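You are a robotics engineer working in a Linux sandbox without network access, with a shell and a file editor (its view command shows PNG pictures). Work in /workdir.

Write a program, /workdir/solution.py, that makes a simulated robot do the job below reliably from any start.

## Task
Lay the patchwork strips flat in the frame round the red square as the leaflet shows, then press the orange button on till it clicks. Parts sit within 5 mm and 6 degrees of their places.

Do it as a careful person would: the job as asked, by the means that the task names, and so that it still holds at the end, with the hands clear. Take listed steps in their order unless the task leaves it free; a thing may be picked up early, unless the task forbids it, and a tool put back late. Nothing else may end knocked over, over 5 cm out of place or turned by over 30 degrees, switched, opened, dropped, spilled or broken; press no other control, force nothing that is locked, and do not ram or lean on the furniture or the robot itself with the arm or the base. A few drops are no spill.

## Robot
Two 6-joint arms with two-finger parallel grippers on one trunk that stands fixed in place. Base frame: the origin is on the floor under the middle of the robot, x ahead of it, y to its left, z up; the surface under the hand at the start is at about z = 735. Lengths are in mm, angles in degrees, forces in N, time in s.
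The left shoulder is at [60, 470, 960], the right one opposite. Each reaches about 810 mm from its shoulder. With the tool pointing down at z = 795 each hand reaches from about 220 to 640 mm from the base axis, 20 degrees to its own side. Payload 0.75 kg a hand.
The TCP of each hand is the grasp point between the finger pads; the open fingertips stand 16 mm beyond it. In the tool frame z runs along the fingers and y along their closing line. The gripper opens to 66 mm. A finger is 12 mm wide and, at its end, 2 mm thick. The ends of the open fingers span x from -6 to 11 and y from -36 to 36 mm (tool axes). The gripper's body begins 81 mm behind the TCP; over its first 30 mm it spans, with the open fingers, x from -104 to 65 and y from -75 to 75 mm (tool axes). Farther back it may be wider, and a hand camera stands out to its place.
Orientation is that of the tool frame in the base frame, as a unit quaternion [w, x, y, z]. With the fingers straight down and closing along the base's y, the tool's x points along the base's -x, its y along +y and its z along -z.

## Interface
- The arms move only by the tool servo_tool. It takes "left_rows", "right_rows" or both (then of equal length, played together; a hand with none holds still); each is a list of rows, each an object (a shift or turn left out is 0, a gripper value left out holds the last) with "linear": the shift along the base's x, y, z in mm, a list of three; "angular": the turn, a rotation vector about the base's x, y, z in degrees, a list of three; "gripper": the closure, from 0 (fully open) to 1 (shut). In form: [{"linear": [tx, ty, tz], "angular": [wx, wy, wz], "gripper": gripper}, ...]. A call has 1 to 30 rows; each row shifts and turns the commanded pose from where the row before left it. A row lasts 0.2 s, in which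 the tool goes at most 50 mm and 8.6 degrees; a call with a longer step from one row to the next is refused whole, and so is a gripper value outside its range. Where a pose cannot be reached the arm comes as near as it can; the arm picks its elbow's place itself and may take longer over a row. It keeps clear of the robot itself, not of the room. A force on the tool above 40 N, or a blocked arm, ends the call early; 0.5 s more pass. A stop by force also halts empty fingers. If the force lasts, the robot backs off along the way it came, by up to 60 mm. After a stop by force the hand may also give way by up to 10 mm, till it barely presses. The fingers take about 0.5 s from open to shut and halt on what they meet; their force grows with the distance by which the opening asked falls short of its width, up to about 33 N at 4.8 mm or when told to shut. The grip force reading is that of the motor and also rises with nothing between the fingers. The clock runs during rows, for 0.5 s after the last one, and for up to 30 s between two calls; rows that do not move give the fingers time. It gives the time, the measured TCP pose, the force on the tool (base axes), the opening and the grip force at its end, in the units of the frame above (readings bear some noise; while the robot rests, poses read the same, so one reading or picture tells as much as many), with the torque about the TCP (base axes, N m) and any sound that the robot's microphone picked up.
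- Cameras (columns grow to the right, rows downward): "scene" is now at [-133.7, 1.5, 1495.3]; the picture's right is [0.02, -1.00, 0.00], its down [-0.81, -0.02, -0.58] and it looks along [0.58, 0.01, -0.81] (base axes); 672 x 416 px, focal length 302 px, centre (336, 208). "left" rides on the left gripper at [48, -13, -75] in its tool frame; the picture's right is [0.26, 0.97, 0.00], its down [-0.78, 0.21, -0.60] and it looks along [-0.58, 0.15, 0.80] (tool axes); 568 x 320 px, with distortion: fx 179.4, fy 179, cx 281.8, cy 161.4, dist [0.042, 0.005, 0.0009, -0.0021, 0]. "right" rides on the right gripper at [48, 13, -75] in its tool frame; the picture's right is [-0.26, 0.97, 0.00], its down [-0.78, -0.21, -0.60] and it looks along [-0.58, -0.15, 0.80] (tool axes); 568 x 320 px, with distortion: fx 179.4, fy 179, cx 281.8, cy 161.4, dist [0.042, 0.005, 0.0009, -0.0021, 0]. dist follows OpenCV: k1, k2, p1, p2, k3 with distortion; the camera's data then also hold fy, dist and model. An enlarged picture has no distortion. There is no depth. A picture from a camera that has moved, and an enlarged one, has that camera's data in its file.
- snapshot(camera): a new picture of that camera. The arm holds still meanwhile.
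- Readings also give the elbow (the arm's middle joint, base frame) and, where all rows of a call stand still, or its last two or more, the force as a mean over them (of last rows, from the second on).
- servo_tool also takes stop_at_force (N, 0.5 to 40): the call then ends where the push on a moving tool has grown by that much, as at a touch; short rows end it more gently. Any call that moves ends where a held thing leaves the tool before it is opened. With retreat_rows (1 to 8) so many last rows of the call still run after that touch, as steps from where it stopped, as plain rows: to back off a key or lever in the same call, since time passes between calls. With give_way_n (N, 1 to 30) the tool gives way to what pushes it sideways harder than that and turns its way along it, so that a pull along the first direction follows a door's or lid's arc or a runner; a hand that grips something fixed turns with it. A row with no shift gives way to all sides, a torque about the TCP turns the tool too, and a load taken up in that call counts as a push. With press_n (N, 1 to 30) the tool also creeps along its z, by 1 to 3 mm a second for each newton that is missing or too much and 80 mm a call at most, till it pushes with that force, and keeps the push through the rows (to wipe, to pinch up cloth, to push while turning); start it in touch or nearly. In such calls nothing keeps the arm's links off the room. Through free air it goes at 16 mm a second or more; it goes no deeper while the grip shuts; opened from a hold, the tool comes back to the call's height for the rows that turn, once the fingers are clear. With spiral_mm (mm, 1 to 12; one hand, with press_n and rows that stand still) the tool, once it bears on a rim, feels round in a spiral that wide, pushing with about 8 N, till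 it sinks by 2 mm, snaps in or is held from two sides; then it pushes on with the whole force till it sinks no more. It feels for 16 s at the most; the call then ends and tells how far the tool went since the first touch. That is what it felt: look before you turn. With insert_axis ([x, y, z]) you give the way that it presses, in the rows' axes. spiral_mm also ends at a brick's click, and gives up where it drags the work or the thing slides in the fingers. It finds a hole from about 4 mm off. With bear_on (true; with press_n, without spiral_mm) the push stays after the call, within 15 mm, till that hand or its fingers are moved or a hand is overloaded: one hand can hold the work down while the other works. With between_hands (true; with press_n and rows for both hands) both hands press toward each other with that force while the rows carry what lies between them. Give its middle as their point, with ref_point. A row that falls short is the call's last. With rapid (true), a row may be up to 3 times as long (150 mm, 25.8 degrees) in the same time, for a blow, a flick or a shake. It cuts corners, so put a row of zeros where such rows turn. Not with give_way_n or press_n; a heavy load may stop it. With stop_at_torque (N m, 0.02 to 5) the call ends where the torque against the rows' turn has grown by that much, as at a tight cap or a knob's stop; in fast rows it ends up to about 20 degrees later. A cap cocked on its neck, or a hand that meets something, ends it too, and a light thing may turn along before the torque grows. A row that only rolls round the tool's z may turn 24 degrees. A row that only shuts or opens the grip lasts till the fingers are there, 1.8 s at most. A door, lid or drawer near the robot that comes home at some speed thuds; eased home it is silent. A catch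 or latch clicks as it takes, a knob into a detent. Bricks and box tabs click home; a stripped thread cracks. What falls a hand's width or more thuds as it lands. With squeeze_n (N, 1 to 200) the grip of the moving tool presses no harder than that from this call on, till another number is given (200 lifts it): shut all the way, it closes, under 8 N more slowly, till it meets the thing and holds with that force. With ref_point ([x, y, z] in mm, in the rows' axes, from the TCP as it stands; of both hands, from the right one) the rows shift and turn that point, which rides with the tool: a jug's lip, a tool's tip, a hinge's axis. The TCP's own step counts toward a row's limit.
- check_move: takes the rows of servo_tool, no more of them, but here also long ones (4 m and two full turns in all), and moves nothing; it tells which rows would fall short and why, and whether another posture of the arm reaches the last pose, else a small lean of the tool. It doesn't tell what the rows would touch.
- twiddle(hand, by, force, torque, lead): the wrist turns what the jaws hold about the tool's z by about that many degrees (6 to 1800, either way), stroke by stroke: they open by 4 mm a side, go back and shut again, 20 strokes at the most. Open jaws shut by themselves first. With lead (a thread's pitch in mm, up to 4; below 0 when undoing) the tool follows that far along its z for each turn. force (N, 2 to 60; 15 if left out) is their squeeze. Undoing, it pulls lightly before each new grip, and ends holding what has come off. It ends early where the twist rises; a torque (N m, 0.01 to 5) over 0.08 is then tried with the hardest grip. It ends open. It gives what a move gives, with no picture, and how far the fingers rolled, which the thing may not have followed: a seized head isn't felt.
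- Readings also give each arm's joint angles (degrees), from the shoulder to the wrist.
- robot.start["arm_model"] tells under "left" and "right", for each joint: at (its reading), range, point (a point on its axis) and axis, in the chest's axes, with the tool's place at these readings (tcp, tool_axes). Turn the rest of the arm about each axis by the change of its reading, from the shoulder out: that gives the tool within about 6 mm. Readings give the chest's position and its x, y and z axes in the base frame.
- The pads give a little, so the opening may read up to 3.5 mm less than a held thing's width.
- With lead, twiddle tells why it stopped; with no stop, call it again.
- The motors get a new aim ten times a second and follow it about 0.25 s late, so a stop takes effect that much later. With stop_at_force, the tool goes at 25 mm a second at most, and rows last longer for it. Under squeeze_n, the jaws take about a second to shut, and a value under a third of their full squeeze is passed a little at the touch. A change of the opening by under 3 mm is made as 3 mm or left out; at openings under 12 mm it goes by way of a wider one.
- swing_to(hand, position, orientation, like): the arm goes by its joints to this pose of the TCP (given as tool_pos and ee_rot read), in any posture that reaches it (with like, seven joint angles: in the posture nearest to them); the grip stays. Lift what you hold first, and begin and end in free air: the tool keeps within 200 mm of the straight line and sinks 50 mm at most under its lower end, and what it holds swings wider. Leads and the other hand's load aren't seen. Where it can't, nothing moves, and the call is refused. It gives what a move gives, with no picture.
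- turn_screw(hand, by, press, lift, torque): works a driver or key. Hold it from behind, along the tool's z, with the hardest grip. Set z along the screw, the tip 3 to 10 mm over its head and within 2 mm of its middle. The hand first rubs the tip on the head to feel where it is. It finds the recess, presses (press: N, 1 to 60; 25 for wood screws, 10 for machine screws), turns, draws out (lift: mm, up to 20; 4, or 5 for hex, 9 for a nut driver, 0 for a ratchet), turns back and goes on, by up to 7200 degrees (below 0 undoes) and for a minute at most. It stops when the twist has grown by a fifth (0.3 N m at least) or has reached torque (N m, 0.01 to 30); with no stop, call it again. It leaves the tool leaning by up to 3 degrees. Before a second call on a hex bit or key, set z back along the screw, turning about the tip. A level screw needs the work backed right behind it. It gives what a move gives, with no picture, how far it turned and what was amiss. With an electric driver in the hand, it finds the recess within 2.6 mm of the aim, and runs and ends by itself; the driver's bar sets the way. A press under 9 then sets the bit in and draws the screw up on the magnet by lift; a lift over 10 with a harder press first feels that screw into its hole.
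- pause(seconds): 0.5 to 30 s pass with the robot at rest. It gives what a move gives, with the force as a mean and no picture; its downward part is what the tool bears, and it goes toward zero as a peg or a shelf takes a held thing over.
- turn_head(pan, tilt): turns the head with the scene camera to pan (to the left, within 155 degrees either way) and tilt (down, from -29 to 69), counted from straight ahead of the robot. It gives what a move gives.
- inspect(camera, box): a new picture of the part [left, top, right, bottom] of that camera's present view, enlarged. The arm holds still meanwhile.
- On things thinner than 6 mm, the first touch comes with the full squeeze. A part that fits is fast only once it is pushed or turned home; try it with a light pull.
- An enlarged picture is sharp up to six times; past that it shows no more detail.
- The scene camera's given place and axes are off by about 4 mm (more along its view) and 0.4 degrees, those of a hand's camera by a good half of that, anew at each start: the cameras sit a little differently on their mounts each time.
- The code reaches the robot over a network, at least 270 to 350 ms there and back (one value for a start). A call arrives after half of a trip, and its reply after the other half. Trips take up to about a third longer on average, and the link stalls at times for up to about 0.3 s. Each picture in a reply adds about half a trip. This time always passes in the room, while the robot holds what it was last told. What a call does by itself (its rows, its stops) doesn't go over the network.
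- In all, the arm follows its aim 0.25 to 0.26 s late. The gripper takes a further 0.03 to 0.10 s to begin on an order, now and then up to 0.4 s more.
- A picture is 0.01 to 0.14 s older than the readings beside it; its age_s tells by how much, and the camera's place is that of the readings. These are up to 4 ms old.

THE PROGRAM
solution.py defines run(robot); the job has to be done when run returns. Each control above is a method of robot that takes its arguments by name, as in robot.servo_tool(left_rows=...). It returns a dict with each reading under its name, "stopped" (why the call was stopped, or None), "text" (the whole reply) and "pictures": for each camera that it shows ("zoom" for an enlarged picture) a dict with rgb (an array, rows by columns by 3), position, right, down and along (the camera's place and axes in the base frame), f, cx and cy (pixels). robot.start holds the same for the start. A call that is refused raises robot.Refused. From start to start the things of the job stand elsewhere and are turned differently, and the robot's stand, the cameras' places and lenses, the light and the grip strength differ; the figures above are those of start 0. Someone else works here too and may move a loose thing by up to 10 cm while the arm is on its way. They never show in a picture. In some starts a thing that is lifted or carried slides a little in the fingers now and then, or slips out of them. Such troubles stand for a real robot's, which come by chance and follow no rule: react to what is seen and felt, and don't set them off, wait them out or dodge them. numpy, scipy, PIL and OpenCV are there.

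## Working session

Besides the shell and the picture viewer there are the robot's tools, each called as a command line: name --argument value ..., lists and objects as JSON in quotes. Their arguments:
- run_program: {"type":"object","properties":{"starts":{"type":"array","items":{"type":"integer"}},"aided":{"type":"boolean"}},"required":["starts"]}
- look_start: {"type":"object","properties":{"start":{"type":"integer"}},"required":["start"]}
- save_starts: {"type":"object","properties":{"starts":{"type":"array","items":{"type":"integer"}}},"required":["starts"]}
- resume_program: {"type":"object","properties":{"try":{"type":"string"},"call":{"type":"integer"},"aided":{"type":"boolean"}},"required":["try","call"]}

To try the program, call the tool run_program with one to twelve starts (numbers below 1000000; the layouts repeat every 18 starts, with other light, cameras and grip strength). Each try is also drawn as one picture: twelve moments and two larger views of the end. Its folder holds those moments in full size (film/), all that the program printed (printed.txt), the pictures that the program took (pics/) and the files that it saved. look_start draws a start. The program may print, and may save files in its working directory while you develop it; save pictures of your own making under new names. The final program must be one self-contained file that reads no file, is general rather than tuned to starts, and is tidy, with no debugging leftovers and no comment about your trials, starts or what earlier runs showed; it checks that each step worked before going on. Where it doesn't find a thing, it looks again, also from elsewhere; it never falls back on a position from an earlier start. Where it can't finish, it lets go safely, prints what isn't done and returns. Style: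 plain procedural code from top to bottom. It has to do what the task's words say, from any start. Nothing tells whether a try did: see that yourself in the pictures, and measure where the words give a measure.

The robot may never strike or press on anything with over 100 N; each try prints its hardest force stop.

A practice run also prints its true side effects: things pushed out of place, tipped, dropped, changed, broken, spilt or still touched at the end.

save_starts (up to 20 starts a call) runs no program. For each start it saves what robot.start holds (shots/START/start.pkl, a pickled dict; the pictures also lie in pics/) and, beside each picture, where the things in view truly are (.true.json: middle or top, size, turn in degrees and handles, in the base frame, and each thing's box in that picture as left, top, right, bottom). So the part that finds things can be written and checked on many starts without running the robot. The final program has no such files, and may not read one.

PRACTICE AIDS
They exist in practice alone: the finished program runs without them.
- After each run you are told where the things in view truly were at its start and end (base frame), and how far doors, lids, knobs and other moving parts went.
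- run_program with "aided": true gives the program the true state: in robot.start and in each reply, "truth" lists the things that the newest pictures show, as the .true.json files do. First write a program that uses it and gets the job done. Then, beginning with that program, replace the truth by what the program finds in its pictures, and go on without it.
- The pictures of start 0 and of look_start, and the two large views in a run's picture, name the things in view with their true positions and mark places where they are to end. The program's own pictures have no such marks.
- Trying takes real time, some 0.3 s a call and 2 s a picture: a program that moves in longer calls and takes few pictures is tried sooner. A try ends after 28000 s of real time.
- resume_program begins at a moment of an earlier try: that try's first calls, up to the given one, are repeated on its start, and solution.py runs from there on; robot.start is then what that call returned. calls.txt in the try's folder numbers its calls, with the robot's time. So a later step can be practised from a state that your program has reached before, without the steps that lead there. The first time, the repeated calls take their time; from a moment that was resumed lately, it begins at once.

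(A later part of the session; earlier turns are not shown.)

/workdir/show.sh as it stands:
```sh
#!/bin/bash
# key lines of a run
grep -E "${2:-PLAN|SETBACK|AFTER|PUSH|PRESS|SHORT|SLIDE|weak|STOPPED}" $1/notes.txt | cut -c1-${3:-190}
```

```bash
cd /workdir && cat src/f_plan* src/g_hands*
```

```text
# ---------------------------------------------------------------- choosing grips and resting spots

HIGH_GRIP = 7.0        # a strip is laid held this far down its sides, so the fingers stay above its neighbours
DEEP_GRIP = 11.5
REGRIP = 3.0           # what it costs to set a piece down on the way, against awkward grips
WORK_X = 410.0         # how far ahead both hands reach all of the frame
OVERHANG = 16.0        # by which the frame may stand out over the mat's edge, its feet still on the mat

# From one roll to the next: a piece on its side is let go where it falls flat, an upside-down button on its rim.
LET_GO_AT = {0: 0, 90: 40, -90: -40, 180: 90}


def grips_on(piece):
    """Ways to hold a piece: tool poses in its axes, whether they are fit for laying it, and their costs."""
    length, _, thick = piece["size"]
    strip = piece["turns"] == 2
    grips = []
    for depth in (HIGH_GRIP, DEEP_GRIP) if strip else (min(DEEP_GRIP, thick - 3.5),):
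        room = min(length / 2 - 12, 36 if depth == HIGH_GRIP else 72) * strip
        for lean in range(-35, 50, 7):
            pose = turn(y=-lean) @ DOWN
            pads = apply(pose, [3, 0, TIP - 3])[0]
            lowest = apply(pose, finger_points(0, [0]))[..., 2].min()
            for along in np.unique(np.clip(np.arange(-72, 73, 12), -room, room)):
                cost = 0.5 * (lean / 25) ** 2 + 0.5 * (along / 28) ** 2 + lean / 100
                cost = 4 * cost if not strip else 0.6 * cost - 0.3 if depth == DEEP_GRIP else cost
                for yaw in np.arange(0, 360, 360 / piece["turns"]):
                    grips.append((turn(z=yaw) @ shift(along - pads, 0, thick / 2 - depth - lowest) @ pose,
                                  depth == HIGH_GRIP or not strip, cost))
    return [np.array(column) for column in zip(*grips)]


def pose_cost(arm, poses, opening=0.0, obstacles=()):
    """How awkward each of an array of tool poses is for the arm, and how tight; infinite if impossible."""
    error, gripper = np.mean([twist for _, twist in arm["sightings"]], 0), gripper_points(opening)
    bulk = gripper[:, 2] < -50
    worst = np.maximum(*(strain(arm, shift(z=hover) @ moved(poses, -error)) for hover in (0, 35)))
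    lowest = poses[..., 2, 3] + np.tensordot(poses[..., 2, :3], gripper[bulk].T, 1).min(-1)
    possible = (worst < 1.15) & (lowest > TABLE_Z + 8)
    cost = np.where(possible, worst ** 2 + 3 * worst ** 6, np.inf)
    if len(obstacles) and possible.any():
        points = points_at(poses[possible], gripper)
        fixed = [body for body in obstacles if body["name"] in ("mat", "leaflet")]
        room = np.minimum(clearance(points, obstacles), points[..., 2] - TABLE_Z) - 8 * bulk
        tight = (np.maximum(3 - room.min(-1), 0) / 2.5) ** 2
        cost[possible] += np.where(clearance(points[:, bulk], fixed).min(-1) < 8, np.inf, tight)
    return cost


def opening_for(piece):
    return piece["size"][1] + (13 if piece["sure"] and piece["turns"] == 2 else 18)


def overhang(bodies):
    return OUTER - MAT[0] / 2 - (inverse(bodies["mat"]["pose"]) @ bodies["frame"]["pose"])[0, 3]


def frame_goal(bodies):
    """Where the frame is to be drawn to for the work, as near as the mat allows."""
    frame = bodies["frame"]["pose"]
    return frame @ shift(-np.clip(frame[0, 3] - WORK_X, 0, max(OVERHANG - overhang(bodies), 0)))


def lane(start, end):
    """The space that the frame sweeps between two poses."""
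    box = corners([-OUTER, -OUTER, -10], [OUTER, OUTER, 40])
    solid = convex(np.r_[apply(start, box), apply(end, box)], shortest=999)
    return {"name": "lane", "pose": np.eye(4), "solids": [solid]}


def spots_on_work(bodies, piece):
    """Poses on top of the laid pieces and clear of the pin, where a piece can go from one hand to the other."""
    top = bodies["frame"]["pose"] @ shift(z=FLOOR + THICK + piece["size"][2] / 2)
    spots = np.array([top @ turn(z=yaw) @ shift(along, aside + piece["size"][1] / 2)
                      for yaw in range(0, 360, 30) for along in (-20, 0, 20) for aside in (15, 35)])
    laid = [other for other in located(bodies, but=piece) if other.get("laid")]
    return spots[clearance(points_at(spots, corners([-18, -8, -14], [18, 8, -13])), laid).max(1) < 1]


def free_spots(bodies, piece, keep_clear, random):
    """Poses at which the piece could lie flat with room round it, and how unwelcome each is."""
    mat, count = bodies["mat"], 30000
    local = random.uniform([-MAT[0] / 2, -MAT[1] / 2 - 100, 0], [MAT[0] / 2 + 60, MAT[1] / 2 + 100, 0], (count, 3))
    spots = as_poses(np.c_[apply(mat["pose"], local), random.uniform(0, 180, count), np.zeros((count, 2))]) @ DOWN
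    half = piece["size"] / 2
    ends = points_at(spots, corners(-half, half)[::2])
    edge = beyond(mat, MAT / 2, ends)
    on_mat, on_table = edge.max(1) < -8, (edge.min(1) > 15) & (edge.max(1) < 110)
    on_mat &= beyond(bodies["frame"], OUTER, spots[:, :3, 3]) > 0
    on_table &= beyond(mat, MAT / 2, spots[:, :3, 3]) > 25
    spots[:, 2, 3] = np.where(on_mat, MAT_Z, TABLE_Z) + half[2]
    brink = apply(inverse(mat["pose"]), ends)[..., 0].min(1) + MAT[0] / 2
    usable = (on_mat | on_table) & (brink > 8)
    spots, cost = spots[usable], (1.0 * on_table + 0.5 * ramp(brink, 50, 0))[usable]
    spine = points_at(spots, np.linspace(-1, 1, int(half[0] / 8) + 1)[:, None] * (half[0] - half[1]) * X)
    room = clearance(spine, [b for b in located(bodies, but=piece) if b is not mat] + keep_clear).min(1)
    room = np.minimum(room, clearance(spine, [bodies["leaflet"]]).min(1) - 35) - 1.3 * half[1]
    spots, cost = spots[room > 15], (cost + ramp(room, 28, 12))[room > 15]
    # Only spots near the middle are in reach of both hands, so more of those are kept.
    kept = np.argsort((30 + abs(spots[:, 1, 3])) ** 2 * random.random(len(spots)))[:300]
    extra = spots_on_work(bodies, piece) if piece["sure"] and not keep_clear else spots[:0]
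    spots, cost = np.r_[spots[kept], extra], np.r_[cost[kept], np.full(len(extra), 1.2)]
    for earlier in piece["rests"]:
        cost += 6 * ramp(np.linalg.norm(spots[:, :3, 3] - earlier, axis=1), 50, 20)
    return spots, cost


def roll_to_undo(bodies, piece):
    """The roll of an overturned piece, else 0; cloth counts as tipped away from the mat's nearest edge."""
    roll = roll_of(piece["pose"])
    if piece["ring"] == 5:
        return 90 * np.sign(roll) if abs(roll) > 50 else 180 * piece.get("overturned", False)
    sides = beyond(bodies["mat"], MAT / 2, apply(resting(piece), [Y, -Y]))
    return piece.get("overturned", abs(roll) > 50) * (-90 if sides[0] > sides[1] else 90)


def plan_move(job, piece, frame_pose, keep_clear):
    """The first move on the best way of a piece to its place; with spaces to keep clear, a move out of them."""
    bodies, arms = job["bodies"], job["arms"]
    others, opening = located(bodies, but=piece), opening_for(piece)
    grips, fit_to_lay, grip_cost = grips_on(piece)
    flips = np.array([turn(z=yaw) for yaw in np.arange(0, 360, 360 / piece["turns"])])[:, None]
    roll = roll_to_undo(bodies, piece)
    flat, random = piece["sure"] and not roll, np.random.default_rng(piece["tries"])

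    # The fingers may also come down aslant: the piece rolls square to them as they shut.
    slants = np.array([0, -8, 8, -16, 16, -24, 24])
    takes = np.array([turn(x=slant) @ grips for slant in slants])
    take = np.array([pose_cost(arm, resting(piece) @ takes, opening, others) for arm in arms])
    blocked = take - np.array([pose_cost(arm, resting(piece) @ takes).clip(0, 99) for arm in arms]) > 4
    # After tries that failed, chance has a say, so that the same one is not repeated.
    take += (slants[:, None] / 12) ** 2 + grip_cost + 0.5 * max(piece["tries"] - 2, 0) * random.random(take.shape)
    if piece["turns"] == 2:
        take[:, 1 if piece["sure"] or roll else 0:, fit_to_lay] = np.inf
        take[:, :, ~fit_to_lay] += 2 * bool(roll)
    elif roll:
        take[:, 1:] = take[:, :, abs(grips[:, 0, 1] * grips[:, 1, 1]) > 0.1] = np.inf
    place = frame_pose @ piece["place"]
    lay = np.array([pose_cost(arm, shift(z=5) @ place @ flips @ grips, opening, [bodies["mat"], bodies["leaflet"]])
                    for arm in arms])
    lay += np.array([1.5 * piece["hands"].count(arm["name"]) for arm in arms])[:, None, None]
    lay[:, :, ~fit_to_lay | (points_at(grips, gripper_points(0)[48:])[..., 2].min(1) < 22)] = np.inf

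    options = []
    direct = take[:, 0] + lay.min(1) + 20 * blocked[:, 0] + (0 if flat and not keep_clear else np.inf)
    a, g = np.unravel_index(direct.argmin(), direct.shape)
    options.append((direct[a, g], a, g, "frame", piece["place"] @ flips[lay[a, :, g].argmin(), 0]))
    if direct.min() > REGRIP:
        spots, spot_cost = free_spots(bodies, piece, keep_clear, random)
        there = np.array([pose_cost(arm, spots[:, None] @ grips) for arm in arms]) + grip_cost
        onward = lay.min(1)[:, None]
        for _ in range(3):
            rest = spot_cost + REGRIP + (there + onward).min((0, 2))
            down = (there - grip_cost + rest[:, None]).min(1, initial=np.inf)
            down = down.reshape(len(arms), -1, len(flips)).min(2).repeat(len(flips), 1)
            onward = np.minimum(onward, down[:, None])
        rest = np.minimum(rest, 50) + np.linalg.norm(spots[:, :3, 3] - piece["pose"][:3, 3], axis=1) / 400
        ends = spots[:, None] @ flips[:, 0] @ rolled(piece, np.eye(4), LET_GO_AT[roll])
        for a, arm in enumerate(arms):
            chosen = np.argsort(take[a].min(0))[:np.isfinite(take[a].min(0)).sum()]
            tools = ends[:, :, None] @ turn(x=-roll) @ grips[chosen]
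            total = take[a].min(0)[chosen] + rest[:, None, None] + np.zeros(tools.shape[:3])
            best = np.unravel_index(np.argsort(total + pose_cost(arm, tools), axis=None)[:1500], total.shape)
            totals = total[best] + pose_cost(arm, tools[best], opening, others)
            options += [(cost, a, chosen[k], "mat", inverse(bodies["mat"]["pose"]) @ ends[n, f])
                        for cost, n, f, k in sorted(zip(totals, *best))[:1]]
    cost, a, g, base, end = min(options, key=lambda option: option[0])
    note("PLAN", piece["name"], arms[a]["name"], base, "cost", cost, "direct", direct.min(), "grip", as_numbers(grips[g])[[0, 3, 4]], "slant", slants[take[a, :, g].argmin()], "roll", roll, (bodies[base]["pose"] @ end)[:2, 3])  # dev
    if cost > 100:
        raise Setback(f"the {piece['name']} is out of reach")
    slant = take[a, :, g].argmin() * (base == "mat")
    return {"arm": arms[a], "take": takes[slant, g], "roll": roll, "base": bodies[base], "end": end}

# ---------------------------------------------------------------- handling the pieces

CARRY_Z = MAT_Z + PIN_TOP + 15    # the underside of what is carried


def lowest_point(arm, tool):
    """The height of the lowest part of the gripper, or of what it holds."""
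    points = gripper_points(arm["opening"])
    if arm["held"]:
        points = np.r_[points, corners_of(arm["held"], arm["grip"])]
    return apply(tool, points)[:, 2].min()


def raised(arm, tool, least=0.0):
    """The tool pose lifted to where it can travel, and by least at any rate."""
    return shift(z=max(CARRY_Z - lowest_point(arm, tool), least)) @ tool


def lift_hand(arm, least):
    """Raises the hand to where it can travel, as far as the arm will go."""
    goal = shift(z=max(CARRY_Z - lowest_point(arm, true_pose(arm)), least)) @ arm["read"]
    for _ in range(3):
        follow(arm, line(arm["read"], goal, 9))
        if goal[2, 3] - arm["read"][2, 3] < 8:
            return


def holds_something(arm):
    return arm["held"] is not None and arm["opening"] > 8


def fingers_round(bodies, piece, plan, highest):
    """The tool pose for a take; beside other things the fingers may have to come down off centre, or stop short."""
    take, opening = resting(piece) @ plan["take"], plan["arm"]["opening"]
    play = opening / 2 - abs(corners_of(piece, inverse(take) @ piece["pose"])[:, 1]).max() - 3
    top = corners_of(piece, inverse(resting(piece)) @ piece["pose"])[:, 2].max()
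    depth = top - apply(plan["take"], finger_points(0, [0]))[..., 2].min()
    tools = np.array([shift(*share * play * take[:2, 1], lift) @ take
                      for lift in np.arange(0, min(highest, depth - 2.4), 0.5) for share in (0, -0.5, 0.5, -1, 1)])
    fingers = np.array([finger_points(width, [0, 0.1, 0.2]) for width in (opening, WIDTH)]).reshape(-1, 3)
    room = clearance(points_at(tools, fingers), located(bodies, but=piece)).min(1)
    if room.max() < 0.7:
        note("  ROOM", room.max())  # dev
        piece["hemmed in"] = True
        if room.max() < -1.5 and piece["tries"] % 3:
            raise Setback(f"there is no room for the fingers at the {piece['name']}")
        room = clearance(points_at(tools, fingers), [bodies["mat"]]).min(1)
    return tools[np.argmax(room >= 0.7)]


def reach_for(job, piece, plan):
    """Brings the open fingers down round a piece, looking twice on the way whether it lies as planned."""
    arm, bodies = plan["arm"], job["bodies"]
    to_lay, planned, seemed_flat = plan["base"] is bodies["frame"], resting(piece), piece["sure"]
    travel(job, arm, raised(arm, planned @ plan["take"], 35), opening_for(piece) + 14)
    for doubt in (2.0, 0.7):
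        fit = look_at_lying(job, arm, piece, doubt, take_look(job, arm))
        turned = np.linalg.norm(twist_between(planned, resting(piece))[3:])
        easier = piece["laid"] or piece["sure"] and fit["support"] > 0.7 and not seemed_flat and piece["tries"] % 3
        if turned > 15 or roll_to_undo(bodies, piece) != plan["roll"] or easier or to_lay and not piece["sure"]:
            piece["stale"] = fit["support"] < 0.45
            raise Setback(f"the {piece['name']} lies otherwise than it seemed")
        if doubt > 1:
            go_straight(arm, shift(z=19) @ resting(piece) @ plan["take"], within=3, opening=opening_for(piece))
    tool = fingers_round(bodies, piece, plan, 2 if to_lay else 9)
    piece["stale"] = True
    go_straight(arm, tool, step=5, within=1.5 if to_lay or piece["turns"] > 2 else 2.5)


def take_up(job, piece, plan):
    arm, bodies = plan["arm"], job["bodies"]
    reach_for(job, piece, plan)
    set_fingers(arm, 0)
    narrow = arm["opening"] < WIDTH - 2.1
    if piece["turns"] == 2 and arm["opening"] > THICK - 3 and narrow != bool(plan["roll"]):
        piece["overturned"] = narrow
        set_fingers(arm, opening_for(piece))
        raise Setback(f"the {piece['name']} feels otherwise than it looked")
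    piece.pop("overturned", None)

    # The fingers centre the piece and square it up; only its place and pitch between them stay as they were.
    spin = turn(z=yaw_of(plan["take"] @ turn(z=90)) - 90)
    grip = inverse(true_pose(arm)) @ resting(piece) @ spin
    along = unit(grip[:3, 0] * [1, 0, 1])
    grip[:3] = np.c_[along, Y, np.cross(along, Y), grip[:3, 3] * [1, 0, 1]]
    arm.update(held=piece, grip=grip @ inverse(spin) @ turn(x=plan["roll"]))
    arm["refuge"] = piece["pose"] if plan["base"] is bodies["frame"] else plan["base"]["pose"] @ plan["end"]
< truncated lines 262-269 >
... at", None)


def tool_for(arm, plan, offset):
    """The tool pose that brings the held piece to its end, shifted by offset."""
    return shift(*offset) @ plan["base"]["pose"] @ plan["end"] @ inverse(arm["grip"])


def carry(job, plan, offset):
    arm = plan["arm"]
    travel(job, arm, raised(arm, tool_for(arm, plan, offset), 20))
    if not holds_something(arm):
        raise Setback(f"the {arm['held']['name']} slipped out")
    look_at_held(job, arm, 2.0)


def release(arm, gap=10.0):
    piece = arm["held"]
    piece["pose"] = true_pose(arm) @ arm["grip"]
    arm["held"] = None
    set_fingers(arm, arm["opening"] + gap)


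def set_aside(job, piece, plan):
    """Sets the held piece down on a free spot; from under one that is to fall flat, the fingers draw back."""
    arm, to_fall = plan["arm"], abs(plan["roll"]) == 90
    carry(job, plan, 0 * Z)
    go_straight(arm, tool_for(arm, plan, 12 * Z), within=3)
    look_at_held(job, arm, 0.7)
    go_straight(arm, tool_for(arm, plan, (-3 if to_fall else 0.5) * Z), step=4, free=False)
    dev_step(job, arm, piece, "down")  # dev
    release(arm)
    piece["rests"].append(piece["pose"][:3, 3])
    if to_fall:
        back = -unit(true_pose(arm)[:3, 2] * [1, 1, 0])
        go_straight(arm, shift(*20 * back + 2 * Z) @ true_pose(arm), step=5, free=False)
        piece["pose"] = flat_pose(job["bodies"], piece, piece["pose"]) @ shift(y=6 * np.sign(plan["roll"]))


def height_left(arm, plan):
    return (true_pose(arm) - tool_for(arm, plan, 0 * Z))[2, 3]


def lay_strip(job, piece, plan):
    """Lowers the held strip outside its place, slides it up against the others and lets it go."""
    arm, at_wall = plan["arm"], piece["ring"] == len(RINGS)
    gap = min((6 if at_wall else 11) + 1.5 * piece["tries"], 18)
    carry(job, plan, gap * place_of(job["bodies"], piece)[:3, 1])
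    along, outward = place_of(job["bodies"], piece)[:3, :2].T
    # An end that is to lie against the frame's wall is kept a little away from it.
    ease = at_wall * inverse(piece["place"])[0, 3] / 6 * along
    go_straight(arm, tool_for(arm, plan, ease + gap * outward + (THICK + 4) * Z), within=2.5)
    look_at_held(job, arm, 0.7)
    fingers = apply(tool_for(arm, plan, 0 * Z), finger_points(WIDTH, [0]))[..., 2].min()
    height = np.clip(MAT_Z + FLOOR + THICK + 2 - fingers, WALL - FLOOR + 1 if at_wall else 6, 11)
    go_straight(arm, tool_for(arm, plan, ease + gap * outward + height * Z), step=4, within=1.7)
    dev_step(job, arm, piece, "low %.1f" % height)  # dev
    if height_left(arm, plan) > height + 3:
        raise Setback(f"the {piece['name']} has come down on something")
    go_straight(arm, tool_for(arm, plan, ease - 3.5 * outward + height * Z), step=2, free=False)
    dev_step(job, arm, piece, "snug")  # dev
    stopped_at = twist_between(tool_for(arm, plan, 0 * Z), true_pose(arm))[:3] @ outward
    slack = np.clip(stopped_at, -1.5, 0.5) if at_wall else np.clip(stopped_at + 0.8, -0.7, 2)
    go_straight(arm, tool_for(arm, plan, ease + slack * outward + (height - 1) * Z), within=1.7, free=False)
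    dev_step(job, arm, piece, "easy")  # dev
    release(arm, 6)
    dev_step(job, arm, piece, "free")  # dev
    piece["pose"] = place_of(job["bodies"], piece)


def find_pin(job, piece, plan):
    """Lowers the held square or button till the pin is in its hole; misses are followed by tries round about."""
    arm, is_square = plan["arm"], piece["ring"] == 0
    clear = PIN_TOP - piece["place"][2, 3] + piece["size"][2] / 2
    for attempt in range(8):
        spot = apply(turn(z=137 * attempt), 1.3 * np.sqrt(attempt) * X)
        go_straight(arm, tool_for(arm, plan, spot + (clear + 6) * Z), step=5, within=3)
        look_at_held(job, arm, 0.7)
        line_up(arm, tool_for(arm, plan, spot + (clear - 2) * Z))
        dev_step(job, arm, piece, "over")  # dev
        bear_down(arm, 13)
        dev_step(job, arm, piece, "on")  # dev
        if is_square:
            go_straight(arm, shift(z=-10) @ true_pose(arm), step=2, free=False)
        if arm["clicks"] or height_left(arm, plan) < clear - (7 if is_square else 3):
            return
        go_straight(arm, shift(z=7) @ true_pose(arm), step=3, free=False)
    raise Setback(f"the {piece['name']} does not go onto the pin")


def press_till_click(arm, button):
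    for force in (14, 19, 24, 29):
        if not arm["clicks"]:
            bear_down(arm, force)
            note("PRESS", force, arm["clicks"], arm["read"][:3, 3])  # dev
    button["clicked"] = arm["clicks"] > 0


def fit_on_pin(job, piece, plan):
    arm = plan["arm"]
    carry(job, plan, 0 * Z)
    arm["clicks"] = 0
    find_pin(job, piece, plan)
    if piece["ring"] == 0:
        go_straight(arm, shift(z=-height_left(arm, plan)) @ true_pose(arm), step=2, free=False)
    else:
        press_till_click(arm, piece)
    dev_step(job, arm, piece, "home")  # dev
    release(arm)
    piece["pose"] = place_of(job["bodies"], piece)


def put_down(job, arm):
    """Sets the held piece on a safe spot; if that has failed, right below the hand; if that too, just lets go."""
    arm["put-downs"] += 1
    if arm["put-downs"] == 1:
        back = arm["refuge"] @ inverse(arm["grip"])
        lift_hand(arm, 5)
        travel(job, arm, raised(arm, back, 20))
        go_straight(arm, shift(z=2) @ back, step=5, free=False)
    elif arm["put-downs"] == 2:
        below = leaning_pose(job["bodies"], arm["held"], true_pose(arm) @ arm["grip"])
        fall = (below - true_pose(arm) @ arm["grip"])[2, 3] + 3
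        follow(arm, line(arm["read"], shift(z=fall) @ arm["read"], 4), free=False)
    release(arm)


def withdraw(job, arm):
    """Puts down what the hand still holds, and takes the arm out of the scene camera's way."""
    if holds_something(arm):
        put_down(job, arm)
    elif arm["held"]:
        arm["held"]["pose"], arm["held"] = None, None
    if np.linalg.norm(twist_between(arm["read"], parking_pose(arm))[:3]) > 50:
        lift_hand(arm, 15)
        travel(job, arm, parking_pose(arm))
    unwind(arm)


def look_after(job, arm, piece):
    """Lifts the hand off a piece, and looks how it and its neighbours in the frame have come to lie."""
    bodies, frame = job["bodies"], job["bodies"]["frame"]
    piece.update(sure=False, laid=False)
    lift_hand(arm, 15)
    set_fingers(arm, 55)
    look, at_place = take_look(job, arm), near_place(bodies, piece, -1)
    if at_place:
        withdraw(job, arm)
        job["close"] = zoom(job, frame["pose"][:3, 3], 5.2)
        track_frame(job, job["close"], 0.85 * frame["usual support"])
    fit = look_at_lying(job, arm, piece, 0.7, look)
    piece["stale"] = fit["support"] < 0.6
    for other in pieces(bodies)[::-1]:
        if at_place and other is not piece and near_place(bodies, other):
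            follow_laid(bodies, fit["views"], other)
    note("AFTER", piece["name"], piece["laid"], misfit(bodies, piece) if at_place else piece["sure"], fit["support"])  # dev


def move_piece(job, piece, frame_pose, keep_clear):
    plan = plan_move(job, piece, frame_pose, keep_clear)
    take_up(job, piece, plan)
    if plan["base"] is job["bodies"]["mat"]:
        set_aside(job, piece, plan)
    else:
        piece["hands"].append(plan["arm"]["name"])
        (lay_strip if piece["turns"] == 2 else fit_on_pin)(job, piece, plan)
    look_after(job, plan["arm"], piece)


def stances_at_edge(opening, depth):
    """Tool poses with the fingers' ends so deep against an edge that runs along y, to push it along x."""
    stances = []
    for yaw in range(0, 360, 180 if opening else 45):
        for lean in range(-36, 43, 6):
            pose = turn(z=yaw) @ turn(y=-lean) @ DOWN
            fingers = apply(pose, finger_points(opening, np.linspace(0, 0.4, 15))).reshape(-1, 3)
            lowest = fingers[:, 2].min()
            front = fingers[fingers[:, 2] < lowest + max(depth - 1.5, 0.3), 0].max()
            stances.append(shift(-front, 0, -depth - lowest) @ pose)
    return np.array(stances)


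def stand_by(job, edge, opening, depth, first, last):
    """Brings the handier arm's fingers to an edge in the frame's axes, for a stroke between two offsets from it.

    Returns the arm and its pose at the end of the stroke.
    """
    bodies, frame = job["bodies"], job["bodies"]["frame"]
    strokes = edge @ np.array([shift(*first), shift(*last)]) @ stances_at_edge(opening, depth)[:, None]
    leans = np.degrees(np.arccos(-strokes[:, 0, 2, 2].clip(-1, 1)))
    costs = np.array([pose_cost(arm, frame["pose"] @ strokes[:, 0], opening, located(bodies))
                      + pose_cost(arm, frame["pose"] @ strokes[:, 1], opening, [bodies["mat"], bodies["leaflet"]])
                      for arm in job["arms"]]) + (leans / 25) ** 2
    if np.isinf(costs.min()):
        raise Setback("out of reach")
    a, k = np.unravel_index(costs.argmin(), costs.shape)
    arm, (start, end) = job["arms"][a], strokes[k]
    note("STAND", arm["name"], as_numbers(frame["pose"] @ end), costs.min())  # dev
    travel(job, arm, raised(arm, frame["pose"] @ start, 20), opening)
    locate_hand(job, arm, 2.0)
    go_straight(arm, shift(z=14) @ frame["pose"] @ start, within=2.5)
    locate_hand(job, arm, 0.7)
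    go_straight(arm, frame["pose"] @ start, step=5, within=1.7)
    return arm, frame["pose"] @ end


def slide_frame(job, distance):
    """Draws the frame nearer, or pushes it away, by its near wall with two spread fingers."""
    frame = job["bodies"]["frame"]
    edge, depth = (shift(-OUTER, 0, WALL), 9) if distance > 0 else (shift(-INNER, 0, WALL) @ turn(z=180), 6.5)
    note("SLIDE", distance)  # dev
    arm, end = stand_by(job, edge, WIDEST, depth, -5 * X, abs(distance) * X)
    error = error_near(arm, arm["read"])
    # The drag holds the fingers back, and on a pull it would lift them over the wall; their aim allows for that.
    against = shift(9, 0, 0) if distance > 0 else shift(-10, 0, -6)
    frame["stuck"] = True
    follow(arm, [against @ pose for pose in line(arm["read"], moved(end, -error), 5)], free=False)
    frame["stuck"] = False
    note("      slid", twist_between(moved(end, -error), arm["read"]), arm["force"])  # dev
    arm["sightings"].append((arm["read"], error))
    go_straight(arm, shift(*-4 * np.sign(distance) * frame["pose"][:3, 0] + 2 * Z) @ true_pose(arm), step=2)
    move_frame(job, frame["pose"] @ shift(distance))


def push_home(job, piece):
    """Pushes a strip that sticks out of its place by its side or its end, or presses down what stands proud."""
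    bodies, (length, width, thick) = job["bodies"], piece["size"]
    out = misfit(bodies, piece)
    tipped = (inverse(place_of(bodies, piece)) @ piece["pose"])[0, 2]
    side = np.argmax(np.r_[out[:3], 2.5])
    if [side] == piece["pushes"][-1:] == [3] and not piece["sure"]:
        # What pressing has not brought down hangs on the frame's wall, by its raised end or by its side.
        side = 0 if abs(tipped) * length < 3 else 1 if tipped < 0 else 2
    piece["pushes"].append(side)
    note("PUSH", piece["name"], side, out)  # dev
    if side == 3:
        edge = piece["place"] @ shift(np.clip(-15 * tipped, -0.3, 0.3) * length, 0, thick / 2)
        arm, end = stand_by(job, edge, 0, 0, (out[3] + 5) * Z, -7 * Z)
    else:
        edge = piece["place"] @ turn(z=(-90, 180, 0)[side]) @ shift(-(length if side else width) / 2, 0, thick / 2)
        opening, back = 0 if side else min(length - 20, WIDEST), max(out[side], 1) + 6
        neighbours = [other for other in pieces(bodies) if other is not piece and near_place(bodies, other)]
        # Strips that lie where the fingers would go pass the push on.
        while clearance(apply(bodies["frame"]["pose"] @ edge, [-back - 2, 0, -thick / 2]), neighbours) < 0:
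            edge = edge @ shift(-WIDTH)
        depth = 9 if inverse(edge)[0, 3] < INNER - 30 else 5 if piece["sure"] else 3.5
        arm, end = stand_by(job, edge, opening, depth, -back * X, (0.7 if side else 3.5) * X)
    start = true_pose(arm)
    dev_step(job, arm, piece, "ready")  # dev
    go_straight(arm, end, step=2, free=False)
    dev_step(job, arm, piece, "pushed")  # dev
    go_straight(arm, start, step=4, free=False)
    piece["pose"] = place_of(bodies, piece)
    look_after(job, arm, piece)


def square_up(job, square):
    """Turns the red square straight on its pin, with the fingers' ends pressed on two of its corners."""
    bodies = job["bodies"]
    skew = skew_of(bodies, square)
    note("SQUARE", skew)  # dev
    diagonal = square["place"] @ turn(z=skew + 45 - 90 * (square["tries"] % 2)) @ shift(3, 0, THICK / 2)
    arm, end = stand_by(job, diagonal, 38, 0, 5 * Z, -10 * Z)
    back = about(bodies["frame"]["pose"][:3, 3], np.r_[0 * Z, -skew * Z])
    for pose in (end, back @ end):
        go_straight(arm, pose, step=2, free=False)
        dev_step(job, arm, square, "turned")  # dev
    square["pose"] = about(square["pose"][:3, 3], np.r_[0 * Z, -0.7 * skew * Z]) @ square["pose"]
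    look_after(job, arm, square)


def shove(job, piece):
    """Pushes a piece that is hemmed in from behind, till there is room beside its front end."""
    bodies, (length, width, thick) = job["bodies"], piece["size"]
    others, random, options = located(bodies, but=piece), np.random.default_rng(piece["tries"]), []
    for yaw in np.arange(0, 360, 360 / piece["turns"]):
        edge = resting(piece) @ turn(z=yaw) @ shift(-length / 2, 0, thick / 2)
        edge = shift(*edge[:3, 3]) @ turn(z=yaw_of(edge))
        behind = clearance(apply(edge, corners([-9, -5, -7], [-4, 5, -6])), others).min()
        chance = 0.4 * piece["tries"] * random.random()
        for front in length + np.arange(20, 160, 10):
            ahead = apply(edge, np.mgrid[length:front:5, -0.3 * width:0.3 * width:3j, -7:-6].reshape(3, -1).T)
            beside = clearance(apply(edge, corners([front - 28, -width, -7], [front, width, -6])), others).min()
            brink = apply(inverse(bodies["mat"]["pose"]), ahead)[:, 0].min() + MAT[0] / 2
            cost = 4 * ramp(behind, 1, -3) + 3 * ramp(beside, 2, -3) + (clearance(ahead, others) < 0).sum() / 4
            options.append((cost + 20 * ramp(brink, 15, 0) + front / 60 + chance, edge, front - length))
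    _, edge, distance = min(options, key=lambda option: option[0])
    note("SHOVE", piece["name"], edge[:3, 0], distance)  # dev
    arm, end = stand_by(job, inverse(bodies["frame"]["pose"]) @ edge, 0, 7, -8 * X, distance * X)
    piece["stale"] = True
    go_straight(arm, end, step=4, free=False)
    go_straight(arm, shift(*-4 * edge[:3, 0]) @ true_pose(arm), step=2, free=False)


def press_home(job, button):
    """Presses with shut fingers on the button that sits on the pin but has not clicked."""
    arm, end = stand_by(job, button["place"] @ shift(z=button["size"][2] / 2), 0, 0, 11 * Z, 2 * Z)
    line_up(arm, end)
    arm["clicks"] = 0
    press_till_click(arm, button)
    look_after(job, arm, button)
```

```bash
cd /workdir && ./show.sh runs/040_start77 "DROP|found|PLAN|PUSH|AFTER|SETB|rival|shut" 190 | tail -70
```

```text
9   found green 100 mm strip [ 353.2 -511.3  746.7] False 0.68 [1.1] ERR [2.2 0.7 0.7] yaw -0.3 tilt 18/22
33 PLAN red square right mat cost 3.53 direct inf grip [4.6 0.  7. ] slant 0 roll 0 [ 543.  -220.5]
41   shut 38.5 depth 11.92
54 AFTER red square False True 0.87
59 PLAN yellow 40 mm strip right mat cost 3.35 direct inf grip [4.6 0.  7. ] slant 0 roll 0 [ 360.5 -273.8]
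67   shut 18.5 depth 11.84
80 AFTER yellow 40 mm strip False True 0.85
99 PLAN red square right frame cost -0.12 direct -0.12 grip [4.6 0.  7. ] slant 0 roll 0 [410.7 -52.1]
107   shut 38.5 depth 11.25
129 AFTER red square True [-0.  -0.2  0.3  0. ] 0.8
132 PLAN yellow 40 mm strip right frame cost -0.03 direct -0.03 grip [4.6 0.  7. ] slant 0 roll 0 [440.  -52.7]
140   shut 18.5 depth 5.81
161 AFTER yellow 40 mm strip True [0.1 0.1 0.  0. ] 0.86
164 PLAN pink 60 mm strip right frame cost -0.03 direct -0.03 grip [4.6 0.  7. ] slant 0 roll 0 [420.  -82.7]
173   shut 18.5 depth 7.05
193 AFTER pink 60 mm strip True [-0.1 -0.9  0.9  0. ] 0.86
196 PLAN teal 60 mm strip left frame cost 0.25 direct 0.25 grip [ -7.5 180.   21. ] slant 0 roll 0 [380.  -62.3]
204   shut 18.5 depth 6.8
206 DROP teal 60 mm strip 0.02
210 SETBACK the teal 60 mm strip slipped out
215   found blue 140 mm strip [561.4 285.1 749. ] True 0.84 [1.3] ERR [0.4 1.5 0. ] yaw -0.2 tilt 0/0
215   found teal 60 mm strip [372.7 -49.1 756. ] True 0.84 [1.3] ERR [-0.3  0.3  0. ] yaw 0.4 tilt 0/0
215 PUSH teal 60 mm strip 1 [  7.9  13.3 -12.9  -0. ]
232 AFTER teal 60 mm strip False [ 8.7  3.9 -3.4  0. ] 0.83
235 PUSH teal 60 mm strip 0 [ 9.4  4.3 -3.7  0. ]
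251 AFTER teal 60 mm strip False [-0.   5.1 -5.   0. ] 0.91
254 PUSH teal 60 mm strip 1 [ 0.1  5.2 -5.   0. ]
270 AFTER teal 60 mm strip True [-0.   2.6 -2.5  0. ] 0.87
273 PLAN blue 80 mm strip left frame cost 0.46 direct 0.46 grip [19.5  0.  21. ] slant 0 roll 0 [410.1 -22.4]
283   shut 18.5 depth 7.0
303 AFTER blue 80 mm strip True [ 0.7 -0.3  0.5  0. ] 0.9
306 PLAN cream 80 mm strip right frame cost 0.02 direct 0.02 grip [ -6.1 180.   14. ] slant 0 roll 0 [460.  -52.6]
314   shut 18.5 depth 5.95
335 AFTER cream 80 mm strip True [ 0.   0.6 -0.4 -0. ] 0.93
338 PLAN yellow 100 mm strip left mat cost 4.93 direct inf grip [ 6.1  0.  14. ] slant 0 roll 0 [385.  -32.5]
346   shut 18.5 depth 10.18
359 AFTER yellow 100 mm strip False True 0.78
364 PLAN yellow 100 mm strip right frame cost -0.03 direct -0.03 grip [ -4.6 180.    7. ] slant 0 roll 0 [ 419.9 -102.6]
373   shut 18.5 depth 6.24
375 DROP yellow 100 mm strip 0.05
379 SETBACK the yellow 100 mm strip slipped out
387   found yellow 100 mm strip [413.9 336.6 765. ] True 0.71 [0.5] ERR [  0.9 443.1   9. ] yaw -79.9 tilt 0/0
392 PLAN yellow 100 mm strip left mat cost 6.83 direct inf grip [ -8.8 180.   28. ] slant 0 roll 0 [435.  -32.6]
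400   shut 0.0 depth 9.89
401 SETBACK the yellow 100 mm strip is not in the fingers
406   found yellow 100 mm strip [ 452.7 -110.5  759.7] False 0.53 [0.2 0.3 0.5] ERR [39.7 -4.   3.7] yaw -1.0 tilt 8/0
406 PLAN yellow 100 mm strip right mat cost 5.24 direct inf grip [-21.   0.   0.] slant 0 roll 0 [ 375.7 -211.8]
414   shut 0.0 depth 12.75
415 SETBACK the yellow 100 mm strip is not in the fingers
423   found yellow 100 mm strip [414.  336.5 765. ] True 0.72 [0.3 0.5] ERR [  1. 443.   9.] yaw -79.0 tilt 0/0
428 PLAN yellow 100 mm strip left mat cost 6.93 direct inf grip [20.8  0.  28. ] slant 0 roll 0 [435.  -52.6]
436   shut 18.5 depth 11.16
449 AFTER yellow 100 mm strip False False 0.78
454   found cream 180 mm strip [444.7 -10.4 760.2] False 0.82 [0.5 0.6 0.9] ERR [  8.7   1.1 -11.8] yaw 3.7 tilt 7/5
454 PLAN cream 180 mm strip right mat cost 4.07 direct inf grip [  5.9 180.   14. ] slant -8 roll 0 [ 369.7 -289.9]
462   shut 19.6 depth 19.51
476 AFTER cream 180 mm strip False True 0.94
490   found yellow 100 mm strip [ 413.2 -107.   756. ] True 0.73 [0.2 0.4 1. ] ERR [ 0.2 -0.4  0. ] yaw 0.3 tilt 0/0
```

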